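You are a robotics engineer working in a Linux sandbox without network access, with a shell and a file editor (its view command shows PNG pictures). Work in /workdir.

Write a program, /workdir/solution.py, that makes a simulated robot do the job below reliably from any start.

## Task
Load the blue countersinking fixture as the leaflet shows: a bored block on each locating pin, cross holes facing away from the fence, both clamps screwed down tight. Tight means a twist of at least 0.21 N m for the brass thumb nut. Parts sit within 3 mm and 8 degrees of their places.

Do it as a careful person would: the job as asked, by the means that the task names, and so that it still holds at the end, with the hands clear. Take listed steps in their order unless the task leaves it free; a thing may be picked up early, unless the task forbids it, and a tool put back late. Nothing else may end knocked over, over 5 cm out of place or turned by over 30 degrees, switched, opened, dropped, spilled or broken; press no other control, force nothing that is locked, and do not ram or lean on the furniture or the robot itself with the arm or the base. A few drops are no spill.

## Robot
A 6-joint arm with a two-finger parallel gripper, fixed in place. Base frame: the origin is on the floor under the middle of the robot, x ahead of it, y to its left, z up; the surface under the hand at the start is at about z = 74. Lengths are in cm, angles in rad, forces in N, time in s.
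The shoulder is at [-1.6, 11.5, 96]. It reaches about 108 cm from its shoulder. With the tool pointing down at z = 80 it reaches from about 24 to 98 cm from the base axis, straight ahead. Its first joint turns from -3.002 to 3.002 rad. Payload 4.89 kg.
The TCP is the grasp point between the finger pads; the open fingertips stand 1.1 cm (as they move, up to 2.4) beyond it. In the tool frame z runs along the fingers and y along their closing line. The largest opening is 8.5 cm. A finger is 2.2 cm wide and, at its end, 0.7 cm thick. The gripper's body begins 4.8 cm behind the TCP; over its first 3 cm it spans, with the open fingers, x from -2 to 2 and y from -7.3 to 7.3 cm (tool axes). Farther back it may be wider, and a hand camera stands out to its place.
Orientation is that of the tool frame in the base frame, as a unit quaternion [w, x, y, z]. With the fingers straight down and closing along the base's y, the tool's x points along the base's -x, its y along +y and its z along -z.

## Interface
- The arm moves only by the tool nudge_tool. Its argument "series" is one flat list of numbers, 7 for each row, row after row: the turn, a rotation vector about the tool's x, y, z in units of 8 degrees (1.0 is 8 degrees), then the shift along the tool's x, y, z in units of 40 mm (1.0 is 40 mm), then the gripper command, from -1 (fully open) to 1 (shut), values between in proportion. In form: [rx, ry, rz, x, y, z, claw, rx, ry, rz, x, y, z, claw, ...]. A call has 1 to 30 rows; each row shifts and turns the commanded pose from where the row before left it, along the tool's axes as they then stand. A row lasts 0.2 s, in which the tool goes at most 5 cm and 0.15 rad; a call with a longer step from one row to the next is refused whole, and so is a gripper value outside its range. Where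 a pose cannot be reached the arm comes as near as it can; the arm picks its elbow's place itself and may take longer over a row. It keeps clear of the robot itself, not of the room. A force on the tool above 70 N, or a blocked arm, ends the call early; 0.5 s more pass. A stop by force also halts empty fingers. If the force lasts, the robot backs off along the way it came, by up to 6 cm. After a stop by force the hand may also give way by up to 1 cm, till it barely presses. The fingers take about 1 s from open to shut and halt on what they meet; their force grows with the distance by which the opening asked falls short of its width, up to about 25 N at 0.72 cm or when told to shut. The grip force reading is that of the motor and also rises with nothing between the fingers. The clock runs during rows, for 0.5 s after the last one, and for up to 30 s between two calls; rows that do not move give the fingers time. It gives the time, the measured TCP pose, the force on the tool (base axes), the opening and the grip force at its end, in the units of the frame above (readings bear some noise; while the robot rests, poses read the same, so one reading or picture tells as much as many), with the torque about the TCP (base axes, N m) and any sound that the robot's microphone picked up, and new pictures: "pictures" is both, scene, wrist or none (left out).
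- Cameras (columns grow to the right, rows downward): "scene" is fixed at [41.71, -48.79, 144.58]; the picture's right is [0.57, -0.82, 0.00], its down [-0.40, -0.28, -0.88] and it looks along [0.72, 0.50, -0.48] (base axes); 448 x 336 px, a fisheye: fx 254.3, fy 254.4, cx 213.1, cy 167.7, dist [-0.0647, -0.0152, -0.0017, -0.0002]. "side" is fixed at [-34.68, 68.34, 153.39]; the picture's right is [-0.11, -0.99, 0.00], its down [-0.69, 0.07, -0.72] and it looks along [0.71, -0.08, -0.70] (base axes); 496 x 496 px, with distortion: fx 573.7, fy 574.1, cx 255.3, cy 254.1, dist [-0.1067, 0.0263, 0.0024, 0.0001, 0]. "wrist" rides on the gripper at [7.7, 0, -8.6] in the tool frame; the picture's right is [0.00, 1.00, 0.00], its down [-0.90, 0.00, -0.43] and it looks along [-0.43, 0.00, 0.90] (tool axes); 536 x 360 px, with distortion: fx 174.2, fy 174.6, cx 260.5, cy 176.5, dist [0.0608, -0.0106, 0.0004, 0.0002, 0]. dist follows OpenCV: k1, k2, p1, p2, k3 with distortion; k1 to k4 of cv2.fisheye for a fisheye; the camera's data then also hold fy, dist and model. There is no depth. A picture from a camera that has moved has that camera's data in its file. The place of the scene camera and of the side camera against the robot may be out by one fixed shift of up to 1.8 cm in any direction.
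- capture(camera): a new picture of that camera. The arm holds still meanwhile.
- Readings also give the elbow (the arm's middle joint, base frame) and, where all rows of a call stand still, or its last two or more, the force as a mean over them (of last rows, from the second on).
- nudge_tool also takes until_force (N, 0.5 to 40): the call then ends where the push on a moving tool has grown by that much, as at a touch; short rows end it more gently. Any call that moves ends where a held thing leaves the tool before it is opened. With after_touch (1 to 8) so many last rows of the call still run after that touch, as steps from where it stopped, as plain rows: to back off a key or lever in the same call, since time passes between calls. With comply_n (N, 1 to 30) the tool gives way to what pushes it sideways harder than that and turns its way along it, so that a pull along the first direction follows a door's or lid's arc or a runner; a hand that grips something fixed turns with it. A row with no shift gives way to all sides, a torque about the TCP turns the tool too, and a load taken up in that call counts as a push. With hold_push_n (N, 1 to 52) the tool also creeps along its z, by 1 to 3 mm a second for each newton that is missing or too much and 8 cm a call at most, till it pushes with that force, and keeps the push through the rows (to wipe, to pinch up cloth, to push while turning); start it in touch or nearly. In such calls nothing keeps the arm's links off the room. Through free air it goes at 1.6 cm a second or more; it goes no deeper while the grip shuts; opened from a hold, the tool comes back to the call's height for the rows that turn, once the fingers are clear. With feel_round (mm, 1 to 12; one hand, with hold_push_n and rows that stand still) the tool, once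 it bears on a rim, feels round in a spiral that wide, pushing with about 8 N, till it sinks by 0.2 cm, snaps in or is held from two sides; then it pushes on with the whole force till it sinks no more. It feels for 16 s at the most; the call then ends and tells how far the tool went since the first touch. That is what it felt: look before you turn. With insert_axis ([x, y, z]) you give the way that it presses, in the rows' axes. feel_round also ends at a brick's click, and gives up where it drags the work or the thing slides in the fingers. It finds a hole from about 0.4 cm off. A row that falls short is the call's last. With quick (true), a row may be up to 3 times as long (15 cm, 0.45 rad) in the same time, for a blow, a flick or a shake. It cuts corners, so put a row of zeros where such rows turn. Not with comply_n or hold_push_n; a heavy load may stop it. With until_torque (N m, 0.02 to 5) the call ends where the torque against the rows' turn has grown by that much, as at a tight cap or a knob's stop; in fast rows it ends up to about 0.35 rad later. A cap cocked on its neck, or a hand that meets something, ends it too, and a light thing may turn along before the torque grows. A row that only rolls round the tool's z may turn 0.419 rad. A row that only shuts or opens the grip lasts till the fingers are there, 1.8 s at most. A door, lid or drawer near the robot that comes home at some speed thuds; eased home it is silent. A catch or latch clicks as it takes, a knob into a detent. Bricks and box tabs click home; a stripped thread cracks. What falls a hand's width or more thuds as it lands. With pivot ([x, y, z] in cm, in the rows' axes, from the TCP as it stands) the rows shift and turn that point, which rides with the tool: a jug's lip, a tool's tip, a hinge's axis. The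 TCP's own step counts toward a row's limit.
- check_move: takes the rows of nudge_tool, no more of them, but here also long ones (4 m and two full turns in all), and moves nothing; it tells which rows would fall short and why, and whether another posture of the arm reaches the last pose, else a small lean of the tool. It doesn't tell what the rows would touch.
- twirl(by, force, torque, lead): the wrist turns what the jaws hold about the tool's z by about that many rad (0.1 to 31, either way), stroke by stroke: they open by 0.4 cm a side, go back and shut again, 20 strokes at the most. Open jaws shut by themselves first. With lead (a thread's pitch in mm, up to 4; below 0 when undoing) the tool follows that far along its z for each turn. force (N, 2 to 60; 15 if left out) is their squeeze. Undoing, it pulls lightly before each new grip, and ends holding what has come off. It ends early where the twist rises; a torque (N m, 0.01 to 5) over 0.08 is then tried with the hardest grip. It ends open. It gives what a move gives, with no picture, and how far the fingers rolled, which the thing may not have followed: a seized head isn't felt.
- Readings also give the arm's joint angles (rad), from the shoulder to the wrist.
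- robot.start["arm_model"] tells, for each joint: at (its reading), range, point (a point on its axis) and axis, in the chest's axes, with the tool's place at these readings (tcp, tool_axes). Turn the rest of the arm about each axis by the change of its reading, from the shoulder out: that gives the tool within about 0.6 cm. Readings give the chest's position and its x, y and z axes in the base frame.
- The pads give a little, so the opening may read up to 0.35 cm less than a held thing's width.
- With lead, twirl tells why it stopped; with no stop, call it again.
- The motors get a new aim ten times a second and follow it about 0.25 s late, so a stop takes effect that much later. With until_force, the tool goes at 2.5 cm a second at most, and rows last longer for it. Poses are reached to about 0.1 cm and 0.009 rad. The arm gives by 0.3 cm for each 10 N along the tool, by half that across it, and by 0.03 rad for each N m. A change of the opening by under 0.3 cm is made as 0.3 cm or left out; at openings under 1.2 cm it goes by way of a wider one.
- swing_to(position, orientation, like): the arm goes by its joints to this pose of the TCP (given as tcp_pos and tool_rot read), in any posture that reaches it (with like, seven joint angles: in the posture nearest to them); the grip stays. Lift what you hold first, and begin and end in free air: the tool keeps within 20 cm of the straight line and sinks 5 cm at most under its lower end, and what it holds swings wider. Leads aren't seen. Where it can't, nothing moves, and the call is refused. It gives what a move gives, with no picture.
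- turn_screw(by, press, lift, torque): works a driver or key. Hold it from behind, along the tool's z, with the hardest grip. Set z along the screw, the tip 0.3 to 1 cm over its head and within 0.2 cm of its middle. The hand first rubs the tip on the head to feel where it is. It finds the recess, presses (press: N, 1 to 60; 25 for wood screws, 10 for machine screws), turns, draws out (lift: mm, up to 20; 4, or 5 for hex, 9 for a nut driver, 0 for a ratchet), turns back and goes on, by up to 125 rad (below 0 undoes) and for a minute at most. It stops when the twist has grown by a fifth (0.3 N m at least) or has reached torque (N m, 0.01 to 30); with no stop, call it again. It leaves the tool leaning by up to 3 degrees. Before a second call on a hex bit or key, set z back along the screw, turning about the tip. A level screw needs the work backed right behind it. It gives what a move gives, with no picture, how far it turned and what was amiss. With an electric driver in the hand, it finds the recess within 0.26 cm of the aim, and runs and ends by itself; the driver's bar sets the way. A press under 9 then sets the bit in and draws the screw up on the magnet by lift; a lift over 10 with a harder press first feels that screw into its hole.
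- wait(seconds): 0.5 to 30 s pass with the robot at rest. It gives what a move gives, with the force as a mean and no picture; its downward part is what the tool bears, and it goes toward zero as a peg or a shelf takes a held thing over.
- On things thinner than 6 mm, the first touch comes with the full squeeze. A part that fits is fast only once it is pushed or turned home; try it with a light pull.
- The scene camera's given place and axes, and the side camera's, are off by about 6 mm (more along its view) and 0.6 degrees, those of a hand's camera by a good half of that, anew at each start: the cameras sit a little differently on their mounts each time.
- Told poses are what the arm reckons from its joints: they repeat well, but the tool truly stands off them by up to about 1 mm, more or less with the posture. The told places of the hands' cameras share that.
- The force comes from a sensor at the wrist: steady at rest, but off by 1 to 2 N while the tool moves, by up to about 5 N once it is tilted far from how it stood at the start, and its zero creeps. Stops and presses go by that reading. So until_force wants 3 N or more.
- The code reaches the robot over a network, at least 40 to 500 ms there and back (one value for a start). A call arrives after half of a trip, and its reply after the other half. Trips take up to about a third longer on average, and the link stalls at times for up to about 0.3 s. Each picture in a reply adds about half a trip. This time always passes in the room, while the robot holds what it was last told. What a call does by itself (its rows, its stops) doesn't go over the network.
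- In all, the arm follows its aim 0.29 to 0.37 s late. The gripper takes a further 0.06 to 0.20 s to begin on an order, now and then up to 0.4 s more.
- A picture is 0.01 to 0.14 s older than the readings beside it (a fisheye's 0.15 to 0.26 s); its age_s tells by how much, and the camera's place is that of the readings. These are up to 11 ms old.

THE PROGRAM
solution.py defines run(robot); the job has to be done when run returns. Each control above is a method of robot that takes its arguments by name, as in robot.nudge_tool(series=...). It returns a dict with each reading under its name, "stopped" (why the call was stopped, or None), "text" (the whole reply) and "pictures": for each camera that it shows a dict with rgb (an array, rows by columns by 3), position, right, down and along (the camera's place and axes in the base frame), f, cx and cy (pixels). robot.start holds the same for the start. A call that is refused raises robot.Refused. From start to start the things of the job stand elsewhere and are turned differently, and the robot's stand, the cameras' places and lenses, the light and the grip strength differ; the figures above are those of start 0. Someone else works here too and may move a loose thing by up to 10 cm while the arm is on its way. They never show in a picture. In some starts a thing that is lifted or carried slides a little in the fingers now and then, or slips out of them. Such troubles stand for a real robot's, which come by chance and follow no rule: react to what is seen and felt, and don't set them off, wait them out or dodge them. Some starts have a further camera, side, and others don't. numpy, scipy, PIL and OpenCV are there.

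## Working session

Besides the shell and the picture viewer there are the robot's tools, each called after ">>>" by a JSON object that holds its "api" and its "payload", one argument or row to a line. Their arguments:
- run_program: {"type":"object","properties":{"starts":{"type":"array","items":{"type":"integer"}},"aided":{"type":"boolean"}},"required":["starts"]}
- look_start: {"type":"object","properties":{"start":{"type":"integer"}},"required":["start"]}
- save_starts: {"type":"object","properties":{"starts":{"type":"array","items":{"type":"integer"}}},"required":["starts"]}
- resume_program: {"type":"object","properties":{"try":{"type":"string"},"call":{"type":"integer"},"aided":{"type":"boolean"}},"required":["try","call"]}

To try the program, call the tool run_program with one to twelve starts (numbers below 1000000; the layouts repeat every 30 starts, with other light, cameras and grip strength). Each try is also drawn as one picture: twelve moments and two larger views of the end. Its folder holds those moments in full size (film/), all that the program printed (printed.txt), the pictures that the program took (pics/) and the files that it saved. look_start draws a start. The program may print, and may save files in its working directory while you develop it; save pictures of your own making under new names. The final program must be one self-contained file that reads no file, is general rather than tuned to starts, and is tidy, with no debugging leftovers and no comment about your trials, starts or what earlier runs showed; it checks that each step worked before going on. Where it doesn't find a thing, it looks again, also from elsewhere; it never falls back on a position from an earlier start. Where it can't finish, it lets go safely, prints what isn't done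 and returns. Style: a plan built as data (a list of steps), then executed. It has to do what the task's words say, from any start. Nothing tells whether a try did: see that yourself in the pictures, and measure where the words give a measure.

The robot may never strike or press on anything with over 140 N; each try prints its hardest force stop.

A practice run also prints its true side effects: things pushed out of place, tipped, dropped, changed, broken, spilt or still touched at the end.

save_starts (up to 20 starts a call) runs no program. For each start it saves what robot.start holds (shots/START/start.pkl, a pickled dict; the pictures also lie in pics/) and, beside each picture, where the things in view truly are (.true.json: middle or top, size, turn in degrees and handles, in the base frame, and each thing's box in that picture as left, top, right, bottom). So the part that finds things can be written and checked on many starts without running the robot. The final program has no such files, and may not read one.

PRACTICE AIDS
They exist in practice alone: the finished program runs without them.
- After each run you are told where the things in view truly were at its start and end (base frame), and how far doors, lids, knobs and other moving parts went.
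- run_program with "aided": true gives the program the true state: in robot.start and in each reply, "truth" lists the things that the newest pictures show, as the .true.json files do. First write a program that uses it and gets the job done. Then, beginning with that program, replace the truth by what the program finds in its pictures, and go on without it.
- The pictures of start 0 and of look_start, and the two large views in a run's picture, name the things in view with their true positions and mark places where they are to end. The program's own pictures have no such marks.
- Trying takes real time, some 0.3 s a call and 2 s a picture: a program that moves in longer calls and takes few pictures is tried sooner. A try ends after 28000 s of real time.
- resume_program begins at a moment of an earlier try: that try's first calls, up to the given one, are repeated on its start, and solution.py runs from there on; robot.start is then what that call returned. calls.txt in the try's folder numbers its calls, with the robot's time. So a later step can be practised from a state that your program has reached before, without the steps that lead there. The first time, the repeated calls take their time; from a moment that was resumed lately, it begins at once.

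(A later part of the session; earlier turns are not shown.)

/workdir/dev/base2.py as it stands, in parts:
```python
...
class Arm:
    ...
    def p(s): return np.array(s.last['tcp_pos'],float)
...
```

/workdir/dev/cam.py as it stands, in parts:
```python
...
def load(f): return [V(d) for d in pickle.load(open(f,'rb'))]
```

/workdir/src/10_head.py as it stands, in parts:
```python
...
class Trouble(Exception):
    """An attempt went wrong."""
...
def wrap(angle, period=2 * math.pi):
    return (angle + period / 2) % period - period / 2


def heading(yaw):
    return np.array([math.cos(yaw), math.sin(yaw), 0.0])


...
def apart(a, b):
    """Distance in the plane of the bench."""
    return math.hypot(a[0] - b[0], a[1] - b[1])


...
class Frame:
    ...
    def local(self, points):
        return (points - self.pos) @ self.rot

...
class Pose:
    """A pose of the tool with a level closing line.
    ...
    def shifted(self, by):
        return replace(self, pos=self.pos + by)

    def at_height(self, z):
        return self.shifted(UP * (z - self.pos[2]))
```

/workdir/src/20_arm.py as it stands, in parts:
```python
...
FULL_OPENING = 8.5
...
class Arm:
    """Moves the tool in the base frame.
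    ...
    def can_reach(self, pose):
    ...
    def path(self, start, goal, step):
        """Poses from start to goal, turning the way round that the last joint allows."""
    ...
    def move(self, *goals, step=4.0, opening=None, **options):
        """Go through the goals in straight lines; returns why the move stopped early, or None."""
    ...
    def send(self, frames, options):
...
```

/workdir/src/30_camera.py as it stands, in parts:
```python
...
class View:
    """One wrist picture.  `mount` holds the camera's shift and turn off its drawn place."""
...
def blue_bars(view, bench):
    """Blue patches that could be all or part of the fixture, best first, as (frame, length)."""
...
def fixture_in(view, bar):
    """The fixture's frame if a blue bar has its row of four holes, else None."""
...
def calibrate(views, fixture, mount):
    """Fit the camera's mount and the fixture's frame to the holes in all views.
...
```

```bash
cd /workdir; cat src/20_arm.py; cat src/30_camera.py; cat dev/recorder.py
```

```text
# --------------------------------------------------------------------------- arm and hand

FULL_OPENING = 8.5


def fingertip(opening):
    """How far the fingertips stand beyond the TCP; the fingers swing on parallel links."""
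    return math.sqrt(5.715 ** 2 - (opening / 2 - 0.65) ** 2) - 3.31


def finger_solids(opening):
    """The two fingers as convex solids in the tool frame."""
    y, z = opening / 2, fingertip(opening)
    right = [box(-1.1, 1.1, y, y + 0.75, z - 3.9, z),
             box(-0.8, 0.8, y + 0.7, y + 1.45, z - 3.9, z - 0.7),
             np.r_[box(-1.4, 1.4, y, y + 1.5, z - 4.0, z - 3.8),
                   box(-1.9, 1.9, y, y + 3.2, z - 5.6, z - 4.6)],
             np.r_[box(-1.4, 1.4, y + 1.6, y + 3.2, z - 5.6, z - 4.6),
                   box(-1.4, 1.4, 5.4, 7.1, -9.6, -7.4)],
             np.r_[box(-1.95, 1.95, y, y + 1.5, z - 5.6, z - 4.6),
                   box(-1.95, 1.95, 0.6, 2.0, -8.6, -7.4)]]
    return right + [solid * [1, -1, 1] for solid in right]


PALM = np.r_[box(-1.9, 1.9, -2.3, 2.3, -6.0, -5.4), ring(4.2, -8.6)]


class Arm:
    """Moves the tool in the base frame.

    The robot takes steps relative to its commanded pose, which it never tells.  That pose is
    tracked here, and a small Kalman filter corrects it from the readings.
    """
    REACH_NOISE = np.array([0.045] * 3 + [0.0035] * 3)

    def __init__(self, robot):
        self.robot = robot
        self.reading = robot.start
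        self.grip = -1.0
        model = robot.start["arm_model"]
        point, axis = np.array(model["point"]), np.array(model["axis"])
        self.base = point[0] + robot.start["chest position"]
        self.stretch = sum(np.linalg.norm(np.cross(b - a, axis[1]))
                           for a, b in ((point[1], point[3]), (point[3], point[4])))
        self.side_offset = (point[6] - point[0]) @ axis[1]
        self.wrist_link = abs((point[6] - point[4]) @ axis[5])
        self.tool_length = abs((model["tcp"] - point[5]) @ axis[6])
        self.resync()

    @property
    def tool(self):
        w, x, y, z = self.reading["tool_rot"]
        return Frame(np.array(self.reading["tcp_pos"], float),
                     Rotation.from_quat([x, y, z, w]).as_matrix())

    @property
    def opening(self):
        return self.reading["width"]

    @property
    def pose(self):
        """The commanded pose."""
        closing, fingers = self.aim.rot[:, 1], self.aim.rot[:, 2]
        yaw = math.atan2(-closing[0], closing[1])
        return Pose(self.aim.pos, yaw, math.atan2(fingers @ heading(yaw), -fingers[2]))

    def resync(self):
        self.aim = self.tool
        self.doubt = np.diag(self.REACH_NOISE ** 2)

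    def bearing(self, pose):
        """The first joint's angle at a pose, and the wrist's place from the shoulder."""
        wrist = pose.pos - self.tool_length * pose.frame.rot[:, 2] - self.base
        radius = max(math.hypot(*wrist[:2]), self.side_offset)
        return math.atan2(wrist[1], wrist[0]) - math.asin(self.side_offset / radius), wrist

    def roll(self, pose):
        return wrap(pose.yaw - self.bearing(pose)[0])

    def can_reach(self, pose):
        bearing, wrist = self.bearing(pose)
        rot = pose.frame.rot
        link = np.cross(rot[:, 2], heading(bearing + math.pi / 2))
        link /= np.linalg.norm(link)
        forearm_end = wrist - self.wrist_link * link
        distance = math.hypot(forearm_end @ heading(bearing), forearm_end[2])
        last_joint = math.atan2(rot[:, 1] @ link, -rot[:, 0] @ link)
        return 24 < distance < self.stretch - 0.6 and abs(last_joint) < 2.9

    def path(self, start, goal, step):
        """Poses from start to goal, turning the way round that the last joint allows."""
        swing = wrap(self.bearing(goal)[0] - self.bearing(start)[0])
        by_yaw = swing + self.roll(goal) - self.roll(start)
        by_lean = goal.lean - start.lean
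        count = math.ceil(max(np.linalg.norm(goal.pos - start.pos) / step,
                              math.hypot(by_yaw, by_lean) / 0.135, 1e-6))
        return [Pose(start.pos + share * (goal.pos - start.pos), start.yaw + share * by_yaw,
                     start.lean + share * by_lean) for share in np.arange(1, count + 1) / count]

    def move(self, *goals, step=4.0, opening=None, **options):
        """Go through the goals in straight lines; returns why the move stopped early, or None."""
        if opening is not None:
            self.grip = float(np.clip(1 - 2 * opening / FULL_OPENING, -1, 1))
        poses = [self.pose]
        for goal in goals:
            poses += self.path(poses[-1], goal, step)
        frames = [pose.frame for pose in poses[1:]] or [self.aim]
        for first in range(0, len(frames), 30):
            stopped = self.send(frames[first:first + 30], options)
            if stopped:
                return stopped
        return None

    def send(self, frames, options):
        start, series = self.aim, []
        for before, after in zip([start] + frames, frames):
            series += [*rotvec_of(before.rot.T @ after.rot) / math.radians(8),
                       *before.local(after.pos) / 4.0, self.grip]
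        self.reading = self.robot.nudge_tool(series=[float(v) for v in series], **options)
        stopped = self.reading["stopped"]
        if stopped and "on the row's line" in stopped and np.allclose(
                start.rot, frames[-1].rot, atol=0.01):
            line = frames[-1].pos - start.pos
            line /= max(np.linalg.norm(line), 1e-9)
            self.aim = Frame(start.pos + line * (line @ (self.tool.pos - start.pos)), frames[-1].rot)
            self.doubt[:3, :3] += np.outer(line, line) * 0.05 ** 2
        elif stopped or "hold_push_n" in options or "comply_n" in options:
            self.resync()
        else:
            self.aim = frames[-1]
            if np.linalg.norm(self.aim.pos - start.pos) > 2.0 and "until_force" not in options:
                self.correct(self.aim.pos - start.pos)
        return stopped

    def correct(self, way):
        """Learn from where a free move ended how the commanded pose differs from the tracked one."""
        spread = np.eye(6)
        spread[:3, 3:] = np.cross(np.eye(3), way).T
        self.doubt = spread @ self.doubt @ spread.T + np.diag((self.REACH_NOISE / 30) ** 2)
        tool = self.tool
        miss = np.r_[tool.pos - self.aim.pos, rotvec_of(tool.rot @ self.aim.rot.T)]
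        noise = np.diag(self.REACH_NOISE ** 2)
        if miss @ np.linalg.solve(self.doubt + noise, miss) > 60:
            self.resync()
            return
        gain = self.doubt @ np.linalg.inv(self.doubt + noise)
        change = gain @ miss
        self.aim = Frame(self.aim.pos + change[:3], turn(change[3:]) @ self.aim.rot)
        self.doubt -= gain @ self.doubt


# --------------------------------------------------------------------------- wrist camera

CAMERA_AXES = Rotation.from_matrix([[0, -0.9, -0.43], [1, 0, 0], [0, -0.43, 0.9]]).as_matrix()
CAMERA_PLACE = np.array([7.7, 0.0, -8.7])


class View:
    """One wrist picture.  `mount` holds the camera's shift and turn off its drawn place."""

    def __init__(self, picture, reading, mount):
        self.rgb = np.asarray(picture["rgb"], np.float32)
        self.focal = np.array([picture["f"], picture.get("fy", picture["f"])])
        self.middle = np.array([picture["cx"], picture["cy"]])
        self.dist = np.r_[picture.get("dist", []), np.zeros(5)][:5]
        told = Rotation.from_matrix(np.c_[picture["right"], picture["down"], picture["along"]])
        self.tool = Frame(np.array(reading["tcp_pos"], float), told.as_matrix() @ CAMERA_AXES.T)
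        self.set_mount(mount)
        self.hand = self.outline([self.tool.world(solid) for solid in
                                  finger_solids(reading["width"]) + [PALM]])

    def set_mount(self, mount):
        self.camera = self.tool.times(Frame(CAMERA_PLACE + mount[:3], CAMERA_AXES @ turn(mount[3:])))

    def project(self, points):
        """Pixels of points; what is behind the lens or far off its axis lands outside the picture."""
        local = self.camera.local(points)
        depth = np.maximum(local[..., 2], 1e-3)
        x, y = local[..., 0] / depth, local[..., 1] / depth
        r2 = np.minimum(x * x + y * y, 3.6)
        k1, k2, p1, p2, k3 = self.dist
        scale = 1 + r2 * (k1 + r2 * (k2 + r2 * k3))
        xy = np.where(r2 < 3.6, x * y, 0)
        bent = np.stack([x * scale + 2 * p1 * xy + p2 * (r2 + 2 * np.minimum(x * x, r2)),
                         y * scale + 2 * p2 * xy + p1 * (r2 + 2 * np.minimum(y * y, r2))], -1)
        return np.clip(bent * self.focal + self.middle, -3000, 3000)

    def outline(self, solids):
        """Mask of the pixels that convex solids cover."""
        mask = np.zeros(self.rgb.shape[:2], np.uint8)
        for solid in solids:
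            ahead = solid[self.camera.local(solid)[:, 2] > 0.3]
            if len(ahead) >= 3:
                hull = cv2.convexHull(np.round(self.project(ahead) * 8).astype(np.int32))
                cv2.fillConvexPoly(mask, hull, 1, shift=3)
        return mask

    def sample(self, points, image=None, margin=3):
        """The picture at a 2-D array of points, and which of them are in sight."""
        pixels = self.project(points).astype(np.float32)
        blocked = cv2.dilate(self.hand, np.ones((2 * margin + 1,) * 2, np.uint8))
        values = cv2.remap(self.rgb if image is None else image, pixels, None, cv2.INTER_LINEAR,
                           borderMode=cv2.BORDER_REPLICATE)
        seen = cv2.remap(blocked, pixels, None, cv2.INTER_NEAREST, borderValue=1) == 0
        return values, seen

    def pixel_size(self, point):
        return self.camera.local(point)[2] / self.focal[0]


def find_hole(view, guess, radius, search):
    """The middle of a dark round hole in a level face near `guess`, or None."""
    step = radius / 10
    points = level_grid(guess, search + 1.6 * radius, step)
    grey = view.rgb.mean(2)
    patch, seen = view.sample(points, grey)
    disc = np.linalg.norm(level_grid(np.zeros(3), 1.6 * radius, step), axis=2) > radius
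    half = len(disc) // 2
    match = cv2.matchTemplate(patch, disc.astype(np.float32), cv2.TM_CCOEFF_NORMED)
    match *= cv2.erode(seen.astype(np.uint8), np.ones(disc.shape, np.uint8))[half:-half, half:-half]
    _, score, _, (column, row) = cv2.minMaxLoc(match)
    if score < 0.72:
        return None
    centre = points[row + half, column + half].copy()
    spokes, radii = ring(1.0, 0.0, 32), np.linspace(0.45, 1.55, 45) * radius
    terms = np.c_[spokes[:, :2], np.ones(len(spokes))]
    for _ in range(3):
        pixels = view.project(centre + spokes[:, None] * radii[None, :, None])
        profile = cv2.remap(grey, pixels.astype(np.float32), None, cv2.INTER_CUBIC)
        rise = np.maximum(profile[:, 4:] - profile[:, :-4], 1e-3) ** 3
        edge = rise @ radii[2:-2] / rise.sum(1)
        fit = np.linalg.lstsq(terms, edge, rcond=None)[0]
        centre[:2] += fit[:2]
    round_enough = np.std(edge - terms @ fit) < max(0.03, 0.25 * view.pixel_size(centre))
    return centre if round_enough and abs(fit[2] - radius) < 0.2 * radius else None


# --------------------------------------------------------------------------- the fixture

def blueness(rgb):
    red, green, blue = np.moveaxis(rgb + 4.0, -1, 0)
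    return (blue > 1.25 * red) & (blue > 1.06 * green)


def blue_bars(view, bench):
    """Blue patches that could be all or part of the fixture, best first, as (frame, length)."""
    step = 0.25
    points = level_grid(np.r_[view.tool.pos[:2], bench + PLATE_TOP], 60, step)
    rgb, seen = view.sample(points)
    blue = (blueness(cv2.GaussianBlur(rgb, (0, 0), 1.0)) & seen).astype(np.uint8)
    blue = cv2.morphologyEx(blue, cv2.MORPH_CLOSE, np.ones((7, 7), np.uint8))
    blue = cv2.morphologyEx(blue, cv2.MORPH_OPEN, np.ones((11, 11), np.uint8))
    bars = []
    for contour in cv2.findContours(blue, cv2.RETR_EXTERNAL, cv2.CHAIN_APPROX_NONE)[0]:
        corners = cv2.boxPoints(cv2.minAreaRect(contour)) * step + points[0, 0, :2]
        short, long = sorted((corners[1] - corners[0], corners[2] - corners[1]), key=np.linalg.norm)
        length, width = np.linalg.norm(long), np.linalg.norm(short)
        if 11 < length < 35 and 4 < width < 11.5:
            bars.append((Frame.level([*corners.mean(0), bench], math.atan2(long[1], long[0])), length))
    return sorted(bars, key=lambda bar: abs(bar[1] - 28))


def fixture_in(view, bar):
    """The fixture's frame if a blue bar has its row of four holes, else None."""
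    found = [(x, find_hole(view, bar.at(x, 0, PLATE_TOP), HOLE_RADIUS, 2.0)) for x in HOLES_X]
    found = [(x, hole) for x, hole in found if hole is not None]
    if len(found) < 3:
        return None
    terms = np.array([[1.0, x] for x, _ in found])
    holes = np.array([hole[:2] for _, hole in found])
    middle, along = np.linalg.lstsq(terms, holes, rcond=None)[0]
    if abs(np.linalg.norm(along) - 1) > 0.08 or np.abs(terms @ [middle, along] - holes).max() > 0.3:
        return None
    frames = [Frame.level([*middle, bar.pos[2]], math.atan2(along[1], along[0]) + flip)
              for flip in (0, math.pi)]

    def blue_on_fence(frame):
        strip = grid(frame.at(0, 2.9, PLATE_TOP + 1.6), frame.rot[:, 0], frame.rot[:, 1], 12, 0.3, 0.15)
        return blueness(view.sample(strip)[0]).mean()

    return min(frames, key=blue_on_fence)


def calibrate(views, fixture, mount):
    """Fit the camera's mount and the fixture's frame to the holes in all views.

    Returns both, with the typical miss in pixels.
    """
    values = np.r_[mount, fixture.pos, fixture.yaw]
    for search in (1.2, 0.3):
        sightings = []
        for view, x in itertools.product(views, HOLES_X):
            guess = fixture.at(x, 0, PLATE_TOP)
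            sight = guess - view.camera.pos
            if -sight[2] > 0.55 * np.linalg.norm(sight):
                hole = find_hole(view, guess, HOLE_RADIUS, search)
                if hole is not None:
                    sightings.append((view, x, view.project(hole)))
        if len(sightings) < 10:
            raise Trouble("the fixture's holes are not seen well enough")

        def misses(trial):
            frame = Frame.level(trial[6:9], trial[9])
            for view in views:
                view.set_mount(trial[:6])
            return np.concatenate([view.project(frame.at(x, 0, PLATE_TOP)) - pixel
                                   for view, x, pixel in sightings]
                                  + [trial[:3] * 0.3, trial[3:6] * 20])

        values = least_squares(misses, values, loss="cauchy", f_scale=0.4).x
        miss = np.median(np.abs(misses(values)))
        fixture = Frame.level(values[6:9], values[9])
    return values[:6], fixture, miss



# ---- practice only
import pickle as _pickle, time as _time
_run = run
class _Recorder:
    def __init__(s, robot):
        s._r, s.start, s.Refused, s.log = robot, robot.start, robot.Refused, [("start", {}, s._strip(robot.start))]
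    def _strip(s, r):
        r = dict(r)
        r["pictures"] = {c: dict(p, rgb=cv2.imencode(".png", np.asarray(p["rgb"]))[1]) for c, p in (r.get("pictures") or {}).items() if c == "wrist"}
        return r
    def __getattr__(s, name):
        def call(**kw):
            r = getattr(s._r, name)(**kw)
            s.log.append((name, kw, s._strip(r)))
            return r
        return call
def run(robot):
    rec = _Recorder(robot)
    globals()["_REC"] = rec
    try:
        _run(rec)
    finally:
        _pickle.dump(rec.log, open("rec.pkl", "wb"))
        print("cpu", round(_time.process_time(), 1))
```

View /workdir/start0/pics/000_side.png

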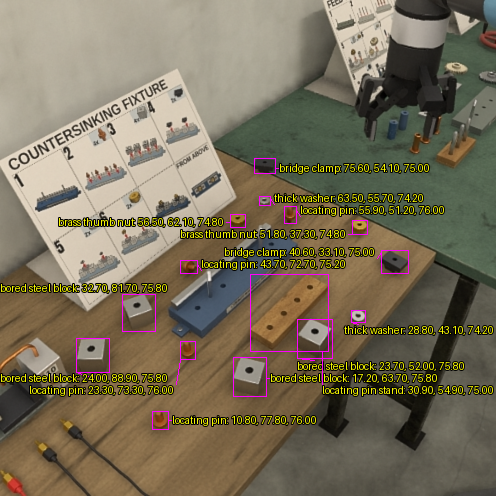

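```bash
cd /workdir; ls tmp runs/005_start0 shots/3 shots/3/pics; cat shots/3/pics/*wrist.true.json | head -c 2500; cat tmp/t1.py; cat dev/sheet.py
```

```text
runs/005_start0:
calls.txt
film
film.png
log.pkl
pics
printed.txt
solution.py

shots/3:
pics
start.pkl

shots/3/pics:
000_scene.json
000_scene.png
000_scene.true.json
000_side.json
000_side.png
000_side.true.json
000_wrist.json
000_wrist.png
000_wrist.true.json

tmp:
P0.npy
lib.py
m.png
m2.py
m3.py
mont.py
s0_side.png
s0_wrist.png
survey.py
t1.py
x0.npy
{"time_s": 0.0, "things": [{"name": "locating pin", "centre": [31.9, 58.6, 76.0], "size": [2.4, 2.4, 4.0], "yaw": 92.0, "tilt": 0, "foot_top_z": [74.0, 78.0], "box": [243, 200, 253, 212]}, {"name": "bored steel block", "centre": [28.8, 97.9, 75.8], "size": [4.2, 4.2, 3.6], "yaw": 66.0, "tilt": 0, "foot_top_z": [74.0, 77.6], "box": [396, 181, 436, 210]}, {"name": "locating pin", "centre": [8.6, 82.2, 76.0], "size": [2.4, 2.4, 4.0], "yaw": 28.0, "tilt": 0, "foot_top_z": [74.0, 78.0], "box": [363, 95, 380, 110]}, {"name": "bored steel block", "centre": [18.7, 83.1, 75.8], "size": [4.2, 4.2, 3.6], "yaw": 44.0, "tilt": 0, "foot_top_z": [74.0, 77.6], "box": [344, 139, 380, 170]}, {"name": "locating pin", "centre": [34.7, 90.6, 75.2], "size": [2.4, 2.4, 4.0], "yaw": -143.0, "tilt": 114, "foot_top_z": [72.8, 77.5], "box": [367, 208, 381, 219]}, {"name": "bored steel block", "centre": [13.4, 90.8, 75.8], "size": [4.2, 4.2, 3.6], "yaw": 21.0, "tilt": 0, "foot_top_z": [74.0, 77.6], "box": [390, 112, 428, 143]}, {"name": "locating pin", "centre": [54.4, 52.9, 76.0], "size": [2.4, 2.4, 4.0], "yaw": 98.0, "tilt": 0, "foot_top_z": [74.0, 78.0], "box": [227, 262, 236, 276]}, {"name": "bored steel block", "centre": [13.2, 75.4, 75.8], "size": [4.2, 4.2, 3.6], "yaw": 35.0, "tilt":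 0, "foot_top_z": [74.0, 77.6], "box": [313, 112, 347, 145]}, {"name": "bridge clamp", "centre": [24.1, 73.8, 75.0], "size": [4.4, 3.0, 2.0], "yaw": -158.0, "tilt": 0, "foot_top_z": [74.0, 76.0], "box": [304, 165, 322, 188]}, {"name": "thick washer", "centre": [49.9, 78.8, 74.2], "size": [2.5, 2.5, 0.5], "yaw": 129.0, "tilt": 0, "foot_top_z": [74.0, 74.5], "box": [315, 251, 323, 257]}, {"name": "bridge clamp", "centre": [35.6, 51.8, 75.0], "size": [4.4, 3.0, 2.0], "yaw": -124.0, "tilt": 0, "foot_top_z": [74.0, 76.0], "box": [212, 207, 233, 226]}, {"name": "thick washer", "centre": [48.6, 49.7, 74.2], "size": [2.5, 2.5, 0.5], "yaw": 38.0, "tilt": 0, "foot_top_z": [74.0, 74.5], "box": [216, 246, 225, 253]}, {"name": "brass thumb nut", "centre": [53.9, 59.6, 74.8], "size": [3.0, 3.0, 1.7], "yaw": 151.0, "tilt": 0, "foot_top_z": [74.0, 75.7], "box": [249, 259, 259, 270]}, {"name": "brass thumb nut", "centre": [56.0, 69.4, 74.8], "size": [3.0, 3.0, 1.7], "yaw": 64.0, "tilt": 0, "foot_top_z": [74.0, 75.7]}, {"name": "locating pin stand", "centre": [34.4, 65.5, 75.0], "size": [16.8, 4.8, 2.0], "yaw": -45.0, "tilt": 0, "foot_top_z": [74.0, 76.0], "box": [246, 184, 308, 237]}]}import sys,pickle; sys.path.insert(0,'/workdir/tmp')
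from lib import *
np.set_printoptions(precision=1,suppress=True)
for s in range(40):
    d=pickle.load(open(f'/workdir/shots/{s}/start.pkl','rb'))
    v=View(d['pictures']['wrist'],d,np.zeros(6))
    print(s,[(b.pos[:2],round(math.degrees(b.yaw)),round(float(l),1),fixture_in(v,b) is not None) for b,l in blue_bars(v,74)])
class R: start=d
a=Arm(R); print(a.base,a.stretch,a.side_offset,a.wrist_link,a.tool_length,a.bearing(a.pose),d['joint angles'])
for lean in (0,0.2,0.3,0.4,0.5,0.6):
    print(lean,[max(r for r in np.arange(80,110,0.1) if a.can_reach(Pose(np.array([6+r,0,z]),off,lean))).round(1) for z in (78,90) for off in (0,0.4,-0.4,0.78,-0.78)])
L=pickle.load(open('/workdir/runs/005_start0/log.pkl','rb'))
x=np.r_[-0.453,-0.19,0.207,np.radians([-0.072,-0.062,0.093])]
ims=[]
for d in [L[1],L[13],L[30],pickle.load(open('/workdir/runs/003_start0/log.pkl','rb'))[6]]:
    v=View(d,d['last'],x); im=(255*(v.rgb[:,:,::-1]/255)**0.6).astype(np.uint8).copy()
    cv2.drawContours(im,cv2.findContours(v.hand,cv2.RETR_LIST,cv2.CHAIN_APPROX_NONE)[0],-1,(0,0,255),1); ims.append(cv2.resize(im[170:],None,fx=1.6,fy=1.6))
cv2.imwrite('/workdir/tmp/m.png',np.vstack([np.hstack(ims[:2]),np.hstack(ims[2:])]))
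import pickle,cv2,numpy as np,sys
L=pickle.load(open(sys.argv[1],'rb'))
idx=eval(sys.argv[2]); nc=int(sys.argv[3]); sc=float(sys.argv[4])
crop=eval(sys.argv[5]) if len(sys.argv)>5 else None
ims=[]
for i in idx:
    im=L[i]['rgb'][:,:,::-1].copy()
    if crop: im=im[crop[1]:crop[3],crop[0]:crop[2]]
    im=cv2.resize(im,None,fx=sc,fy=sc,interpolation=cv2.INTER_CUBIC)
    cv2.putText(im,f"{i} {L[i].get('tag','')}",(5,20),0,0.6,(0,0,255),2)
    ims.append(im)
while len(ims)%nc: ims.append(ims[0]*0)
cv2.imwrite('/workdir/tmp/m.png',np.vstack([np.hstack(ims[i:i+nc]) for i in range(0,len(ims),nc)]))
```

```bash
cd /workdir; cat > tmp/t2.py <<'E'
import pickle,json,glob,numpy as np,math
for s in range(32):
    d=pickle.load(open(f'/workdir/shots/{s}/start.pkl','rb'))
    st=None
    for f in glob.glob(f'/workdir/shots/{s}/pics/*.true.json'):
        for t in json.load(open(f))['things']:
            if 'stand' in t['name']: st=t
    c=st['centre']; p=d['tcp_pos']
    print(s,p,d['chest position'],'b0',round(math.degrees(math.atan2(p[1],p[0]-6))),'stand',c,st['yaw'],'r',round(math.hypot(c[0]-6,c[1])),'b',round(math.degrees(math.atan2(c[1],c[0]-6))))
print(d['arm_model'])
E
python3 tmp/t2.py
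```

```text
0 [38.82, 37.81, 105.81] [0.02, -0.01, 96.0] b0 49 stand [30.9, 54.9, 75.0] -45.0 r 60 b 66
1 [17.17, 53.25, 110.54] [0.01, -0.01, 95.99] b0 78 stand [23.8, 62.0, 75.0] -45.0 r 65 b 74Traceback (most recent call last):
  File "/workdir/tmp/t2.py", line 8, in <module>
    c=st['centre']; p=d['tcp_pos']
      ~~^^^^^^^^^^
TypeError: 'NoneType' object is not subscriptable
```

```bash
cd /workdir; cat > tmp/t2.py <<'E'
import pickle,json,glob,numpy as np,math
for s in range(32):
    d=pickle.load(open(f'/workdir/shots/{s}/start.pkl','rb'))
    st=None; T={}
    for f in glob.glob(f'/workdir/shots/{s}/pics/*.true.json'):
        for t in json.load(open(f))['things']:
            T[tuple(t['centre'])]=t
            if 'stand' in t['name']: st=t
    c=np.mean([t['centre'] for t in T.values()],0).round(); p=d['tcp_pos']
    print(s,p,'b0',round(math.degrees(math.atan2(p[1],p[0]-6))),len(T),'stand',st and (st['centre'],st['yaw']),'r',round(math.hypot(c[0]-6,c[1])),'b',round(math.degrees(math.atan2(c[1],c[0]-6))))
print(d['arm_model'])
E
python3 tmp/t2.py
```

```text
0 [38.82, 37.81, 105.81] b0 49 15 stand ([30.9, 54.9, 75.0], -45.0) r 68 b 61
1 [17.17, 53.25, 110.54] b0 78 15 stand ([23.8, 62.0, 75.0], -45.0) r 70 b 70
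2 [20.02, 38.47, 112.54] b0 70 14 stand None r 75 b 75
3 [14.46, 61.67, 103.55] b0 82 15 stand ([34.4, 65.5, 75.0], -45.0) r 77 b 69
4 [29.87, 31.96, 105.64] b0 53 14 stand None r 76 b 24
5 [53.46, 17.08, 106.07] b0 20 15 stand ([65.7, 32.0, 75.0], -90.0) r 73 b 25
6 [22.59, 41.44, 103.26] b0 68 15 stand ([33.0, 55.7, 75.0], 0.0) r 68 b 64
7 [-2.15, 55.69, 107.23] b0 98 15 stand ([20.3, 65.5, 75.0], -45.0) r 66 b 77
8 [-2.7, 53.11, 106.86] b0 99 14 stand None r 69 b 65
9 [59.7, 24.34, 107.82] b0 24 16 stand None r 73 b 61
10 [7.6, 60.34, 103.91] b0 88 15 stand ([27.4, 65.5, 75.0], -45.0) r 75 b 69
11 [45.93, -25.74, 102.58] b0 -33 13 stand None r 67 b 12
12 [51.8, 30.89, 107.1] b0 34 16 stand None r 62 b 68
13 [23.75, 42.93, 107.32] b0 68 15 stand ([27.4, 58.5, 75.0], -45.0) r 69 b 65
14 [49.76, 21.95, 105.36] b0 27 16 stand None r 65 b 65
15 [37.48, 30.89, 105.26] b0 44 15 stand ([38.0, 62.0, 75.0], -45.0) r 75 b 58
16 [23.18, 44.67, 104.33] b0 69 15 stand ([30.9, 54.9, 75.0], -45.0) r 69 b 60
17 [40.07, 42.24, 107.82] b0 51 15 stand ([27.4, 58.5, 75.0], -45.0) r 68 b 69
18 [55.56, 7.27, 107.8] b0 8 16 stand None r 69 b 51
19 [-8.75, 53.05, 110.19] b0 106 14 stand None r 62 b 60
20 [57.77, 2.33, 104.31] b0 3 16 stand ([60.7, 32.0, 75.0], -90.0) r 65 b 21
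21 [52.89, 31.43, 111.78] b0 34 15 stand None r 75 b 59
22 [50.41, 24.14, 103.08] b0 29 16 stand None r 68 b 61
23 [33.04, -36.72, 108.31] b0 -54 16 stand ([23.1, -55.6, 75.0], -135.0) r 64 b -64
24 [21.66, 37.44, 102.65] b0 67 15 stand ([30.9, 54.9, 75.0], -45.0) r 67 b 62
25 [39.24, 40.68, 105.38] b0 51 15 stand ([30.9, 54.9, 75.0], -45.0) r 64 b 61
26 [10.57, 59.89, 111.82] b0 86 15 stand ([34.4, 65.5, 75.0], -45.0) r 78 b 65
27 [-14.15, 46.65, 108.36] b0 113 14 stand None r 70 b 65
28 [30.01, 39.74, 112.25] b0 59 14 stand None r 70 b 78
29 [-14.53, 54.11, 112.32] b0 111 14 stand None r 73 b 79
30 [44.68, 25.81, 111.17] b0 34 14 stand None r 68 b 61
31 [8.95, 61.58, 108.07] b0 87 15 stand ([23.8, 62.0, 75.0], -45.0) r 70 b 70
{'at': [1.30376, 0.26808, 0.0, 1.42367, 1.69262, 1.57097, 1.30359], 'range': [[-2.96706, 2.96706], [-1.65806, 1.95477], [0.0, 0.0], [0.03491, 2.86234], [-1.15192, 4.76475], [-2.96706, 2.96706], [-3.05433, 3.05433]], 'point': [[6.0, 0.0, 0.0], [-7.31, 3.64, 0.0], [-7.31, 3.64, 0.0], [8.29, 11.04, 40.98], [18.56, 48.58, 36.25], [6.31, 51.93, 36.25], [8.95, 61.58, 26.26]], 'axis': [[0.0, 0.0, 1.0], [-0.9646, 0.2638, 0.0], [0.0, 0.0, 0.0], [-0.9646, 0.2638, 0.0], [0.9646, -0.2638, 0.0], [-0.2638, -0.9646, -0.0008], [0.0004, 0.0008, -1.0]], 'slides': [False, False, False, False, False, False, False], 'tcp': [8.96, 61.59, 12.05], 'tool_axes': [[-1.0, -0.0002, -0.0004], [-0.0002, 1.0, 0.0008], [0.0004, 0.0008, -1.0]]}
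```

```bash
cd /workdir; cat > tmp/t3.py <<'E'
import pickle,json,glob,numpy as np,math,collections
for s in (9,12,14,18,20,22,23):
    T={}
    for f in glob.glob(f'/workdir/shots/{s}/pics/*.true.json'):
        for t in json.load(open(f))['things']:
            T[tuple(t['centre'])]=t
    print(s,[(t['name'],t['centre'],t['size'],t['yaw'],t['tilt']) for t in T.values() if not any(k in t['name'] for k in ('block','clamp','washer','nut')) and t['name']!='locating pin'])
E
python3 tmp/t3.py; cat runs/005_start0/solution.py | tail -90
```

```text
9 [('steel axle', [71.2, 19.6, 78.4], [1.0, 1.0, 7.6], -45.0, 0), ('steel axle', [74.0, 16.8, 78.4], [1.0, 1.0, 7.6], -45.0, 0)]
12 [('steel axle', [60.6, 16.1, 78.4], [1.0, 1.0, 7.6], -45.0, 0), ('flanged bush', [65.5, 23.1, 76.3], [2.5, 2.5, 4.7], -45.0, 0)]
14 [('steel axle', [67.7, 16.1, 78.4], [1.0, 1.0, 7.6], -45.0, 0), ('steel axle', [70.5, 13.2, 78.4], [1.0, 1.0, 7.6], -45.0, 0)]
18 [('steel axle', [78.3, 12.5, 78.4], [1.0, 1.0, 7.6], -45.0, 0), ('steel axle', [81.1, 9.7, 78.4], [1.0, 1.0, 7.6], -45.0, 0)]
20 [('locating pin stand', [60.7, 32.0, 75.0], [16.8, 4.8, 2.0], -90.0, 0), ('steel axle', [59.2, -31.5, 78.4], [1.0, 1.0, 7.6], -90.0, 0)]
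22 [('steel axle', [71.2, 19.6, 78.4], [1.0, 1.0, 7.6], -45.0, 0), ('steel axle', [74.0, 16.8, 78.4], [1.0, 1.0, 7.6], -45.0, 0)]
import numpy as np, cv2, pickle, math
from scipy.spatial.transform import Rotation as Rot
np.set_printoptions(precision=2,suppress=True,linewidth=160)
def q2R(q): return Rot.from_quat([q[1],q[2],q[3],q[0]]).as_matrix()
def down(yaw,tilt=0.0):
    return Rot.from_euler('z',yaw).as_matrix()@Rot.from_euler('y',-tilt).as_matrix()@np.diag([-1.,1,-1])
def tip(w): return -3.305+math.sqrt(5.715**2-(w/2-0.65)**2)
class Arm:
    def __init__(s,robot):
        s.r=robot; s.last=robot.start; s.grip=-1.0; s.log=[]; s.sync()
        if s.last['width']<8: s.grip=1.0 if s.last['finger_force']>5 else 1-s.last['width']/4.25
    def sync(s):
        s.ap,s.aR=s.p,s.R
        y=s.aR[:,1]; s.yaw=math.atan2(-y[0],y[1]); s.tilt=math.asin(s.aR[:,2]@[math.cos(s.yaw),math.sin(s.yaw),0])
    @property
    def p(s): return np.array(s.last['tcp_pos'],float)
    @property
    def R(s): return q2R(s.last['tool_rot'])
    def go(s,p=None,yaw=None,tilt=None,step=4.0,w=None,show='',pad=0,**kw):
        p=s.ap if p is None else np.array(p,float); yaw=s.yaw if yaw is None else yaw; tilt=s.tilt if tilt is None else tilt
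        if w is not None: s.grip=1-w/4.25
        n=max(1,math.ceil(max(np.linalg.norm(p-s.ap)/step,math.hypot(yaw-s.yaw,tilt-s.tilt)/0.13)))
        p0=s.ap; P=[(s.ap,s.aR)]+[(s.ap+(p-s.ap)*k/n,down(s.yaw+(yaw-s.yaw)*k/n,s.tilt+(tilt-s.tilt)*k/n)) for k in range(1,n+1)]
        rows=[list(Rot.from_matrix(Ra.T@Rb).as_rotvec()/np.radians(8))+list(Ra.T@(pb-pa)/4)+[s.grip] for (pa,Ra),(pb,Rb) in zip(P,P[1:])]+[[0]*6+[s.grip]]*pad
        s.ap,s.aR,s.yaw,s.tilt=p,P[-1][1],yaw,tilt
        for i in range(0,len(rows),30):
            s.last=s.r.nudge_tool(series=[float(v) for r in rows[i:i+30] for v in r],**kw)
            if s.last['stopped']:
                d=p-p0
                if np.linalg.norm(d)>0: s.ap=p0+d*((s.p-p0)@d)/(d@d)
                break
        if show or s.last['stopped']: print(show,p,'err',s.p-p,'t',s.last['t'],'F',s.last['force'],'T',s.last['torque'],'w',s.last['width'],s.last['finger_force'],(s.last['stopped'] or '')[:60],s.last.get('sound',''))
        return s.last
    def snap(s,tag='',cam='wrist'):
        r=s.r.capture(camera=cam)
        d=dict(r['pictures'][cam]); d.update(tag=tag,truth=r.get('truth'),last={k:v for k,v in s.last.items() if k!='pictures'})
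        s.log.append(d); return r
    def save(s): pickle.dump(s.log,open('log.pkl','wb'))
F=np.array([39.735,63.777,0]); fy=np.arctan2(56.268-71.281,47.224-32.24)
ex=np.array([np.cos(fy),np.sin(fy),0]); ey=np.array([-np.sin(fy),np.cos(fy),0]); ez=np.array([0,0,1.])
def run(robot):
    a=Arm(robot)
    try: job(a)
    finally: a.save()
def job(a):
    def pick(c,yaw,zt,w,wo,tag):
        c=np.array([*c,0.])
        a.go(c+ez*90,yaw,0,w=wo)
        a.go(c+ez*(zt+tip(w)),step=3,show='at '+tag); a.snap('pre '+tag)
        a.go(w=0,show='shut'); 
        a.go(c+ez*90,step=3,show='up'); a.snap('held '+tag)
    def put(c,yaw,z0,z1,w,wo,tag,force=6):
        a.go(c+ez*90,yaw,0)
        a.go(c+ez*(z0+0.4+tip(w)),step=3,show='over '+tag); a.snap('over '+tag)
        r=a.go(c+ez*(z1-0.2+tip(w)),step=0.15,until_force=force,show='in')
        if a.p[2]>z1+tip(w)+0.3:
            r=a.go(pad=4,hold_push_n=8,feel_round=4,show='feel'); print(r['text']); 
            a.ap=a.p
            r=a.go(np.r_[a.ap[:2],z1-0.2+tip(w)],step=0.15,until_force=force,show='in')
        a.snap('in '+tag)
        if wo: 
            a.go(w=wo,show='open'); a.go(np.r_[a.ap[:2],90],step=3)
    y45=np.radians(45)
    for c,h,err in (((55.9,51.2),10.6,0),((23.3,73.3),3.8,0.12),((10.8,77.8),-3.8,0.25)):
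        pick(c,y45,76.27,1.2,3.5,'pin')
        put(F+ex*h+ey*err,fy,78.47,76.87,1.2,2.5,'pin')
    # lying pin
    c=np.array([43.7,72.7,0]); a.go(c+ez*90,y45,0,w=4.5); a.go(c+ez*81); a.snap('lying')
    print([t for t in a.log[-1]['truth'] if 'pin' in t['name']])
    a.go(c+ez*90)
    for c,yb,h in (((23.7,52),51,10.6),((17.25,63.66),-22,3.8),((32.73,81.73),-160,-3.8)):
        yb=np.radians(yb); yaw=yb; tgt=fy
        if abs((yaw-0.9+np.pi)%(2*np.pi)-np.pi)>1.8: yaw+=np.pi; tgt+=np.pi
        pick(c,yaw,75.9,4.2,6,'block')
        put(F+ex*h,tgt,80.5,78.7,4.2,5.5,'block')
    pick((40.6,33.1),np.radians(41),74.9,3.0,5,'clamp')
    put(F+ex*7.2,fy,83.3,80.5,3.0,4.3,'clamp')
    pick((28.8,43.1),y45,74.06,2.5,4.5,'washer')
    put(F+ex*7.2,fy,83.26,81.66,2.5,3.8,'washer')
    pick((51.76,37.31),y45,74.55,3.0,5,'nut')
    put(F+ex*7.2,0.8,83.75,83.5,3.0,0,'nut')
    for k in range(4):
        r=a.r.twirl(by=31,force=15,torque=0.3,lead=1.25); print(r['text']); a.last=r; a.snap('twirl')
        if r['stopped']: break
    a.sync(); a.go(w=5); a.go(np.r_[a.ap[:2],92]); a.snap('end'); print(a.log[-1]['truth'])Traceback (most recent call last):
  File "/workdir/tmp/t3.py", line 7, in <module>
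    print(s,[(t['name'],t['centre'],t['size'],t['yaw'],t['tilt']) for t in T.values() if not any(k in t['name'] for k in ('block','clamp','washer','nut')) and t['name']!='locating pin'])
                                    ~^^^^^^^^
KeyError: 'size'
```

```bash
cd /workdir; python3 - <<'E'
import re
s=open('src/20_arm.py').read()
old=s[s.index("    def move(self"):s.index("    def send(self")]
new='''    def move(self, *goals, step=4.0, opening=None, rest=0, picture=False, **options):
        """Go through the goals in straight lines; returns why the move stopped early, or None."""
        if opening is not None:
            self.grip = float(np.clip(1 - 2 * opening / FULL_OPENING, -1, 1))
        poses = [self.pose]
        for goal in goals:
            poses += self.path(poses[-1], goal, step)
        frames = [pose.frame for pose in poses[1:]] or [self.aim]
        frames += frames[-1:] * rest
        while frames:
            chunk, frames = frames[:30], frames[30:]
            if picture and not frames:
                options["pictures"] = "wrist"
            stopped = self.send(chunk, options)
            if stopped:
                return stopped
        return None

'''
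s=s.replace(old,new)
open('src/20_arm.py','w').write(s)
E
cat > dev/collect.py <<'E'

class Eye:
    def __init__(self, arm):
        self.arm, self.mount, self.views = arm, np.zeros(6), []
    def look(self, *goals, opening=None):
        stopped = self.arm.move(*goals, opening=opening, rest=2, picture=True)
        if stopped: raise Trouble("stopped " + stopped)
        view = View(self.arm.reading["pictures"]["wrist"], self.arm.reading, self.mount)
        self.views.append(view)
        return view

def within_reach(arm, pose):
    while not arm.can_reach(pose):
        inward = np.r_[(arm.base - pose.pos)[:2], 0]
        pose = pose.shifted(inward / np.linalg.norm(inward))
    return pose

def find_fixture(arm, eye):
    height = BENCH_GUESS + 32
    first = math.atan2(*(arm.pose.pos - arm.base)[1::-1])
    tried = []
    for offset in (0, 0.7, -0.7, 1.4, -1.4):
        bearing = first + offset
        view = eye.look(Pose(np.r_[(arm.base + 55 * heading(bearing))[:2], height], bearing))
        for bar, length in blue_bars(view, BENCH_GUESS)[:2]:
            for z, least in ((height - 1, 24), (height - 10, 24)):
                outward = math.atan2(*(bar.pos - arm.base)[1::-1])
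                yaw = outward + wrap(bar.yaw + math.pi / 2 - outward, math.pi)
                view = eye.look(within_reach(arm, Pose(np.r_[bar.pos[:2], z], yaw)))
                bars = [(b, l) for b, l in blue_bars(view, BENCH_GUESS) if apart(b.pos, bar.pos) < 16 and l > least]
                if not bars: break
                bar = bars[0][0]
            else:
                fixture = fixture_in(view, bar)
                if fixture: return fixture
            print('rejected', bar.pos, length)
            arm.move(arm.pose.at_height(height))
    raise Trouble("no fixture")

def run(robot):
    np.set_printoptions(precision=2, suppress=True, linewidth=150)
    arm = Arm(robot); eye = Eye(arm)
    truth = {}
    f = find_fixture(arm, eye)
    eye.views = eye.views[-1:]
    front = f.yaw + math.pi / 2
    for (x, y, z), yaw, lean in (((0, 0, 15), 0, 0), ((0, -4, 15), 0, 0.45), ((0, -1, 15), 0, -0.35), ((-3, -3, 16), math.pi / 2, 0), ((3, -3, 16), -math.pi / 2, 0)):
        eye.look(within_reach(arm, Pose(f.at(x, y, z), front + yaw, lean)))
    eye.mount, f, miss = calibrate(eye.views, f, eye.mount)
    print('fixture', f.pos, math.degrees(f.yaw), 'mount', eye.mount[:3], np.degrees(eye.mount[3:]), 'miss', miss)
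    for x, y, lean in ((0, -8, 0), (22, -8, 0), (22, 8, 0.3), (0, 8, 0.3), (-22, 8, 0.3), (-22, -8, 0)):
        eye.look(within_reach(arm, Pose(f.at(x, y, 19.5), front, lean)))
        for t in arm.reading.get("truth", []): truth[t['name'], tuple(t['centre'])] = t
    for t in truth.values():
        if 'leaflet' in t['name'] or 'stand' in t['name']: print(t['name'], f.local(np.array(t['centre'])), t.get('size'), t.get('yaw'))
    todo = [t for t in truth.values() if any(k in t['name'] for k in ('bored steel', 'bridge clamp', 'thick washer', 'thumb nut')) or t['name'] == 'locating pin']
    print(len(todo), 'parts')
    rng = np.random.default_rng(1)
    while todo:
        t = min(todo, key=lambda t: apart(t['centre'], arm.pose.pos)); todo.remove(t)
        c = np.array(t['centre']); q = f.local(c)
        for dyaw in ((0.6, -0.6) if 'block' in t['name'] else (rng.uniform(-.5, .5),)):
            yaw = front + dyaw
            for back, lean in ((0, 0), (2, 0.15), (4, 0.3), (6, 0.45), (8, 0.6)):
                p = Pose(np.r_[c[:2], f.pos[2] + 11.5] - heading(yaw) * back, yaw, lean)
                if arm.can_reach(p) and f.local(p.pos)[1] < 11: break
            p = within_reach(arm, p)
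            if f.local(p.pos)[1] > 11: p = p.shifted(-f.rot[:, 1] * (f.local(p.pos)[1] - 11))
            eye.look(p.at_height(f.pos[2] + 13), opening=7)
    print('t', arm.reading['t'])
E
cat src/*.py dev/collect.py dev/recorder.py > solution.py; python3 -c "import solution"
```

```text
(no output)
```

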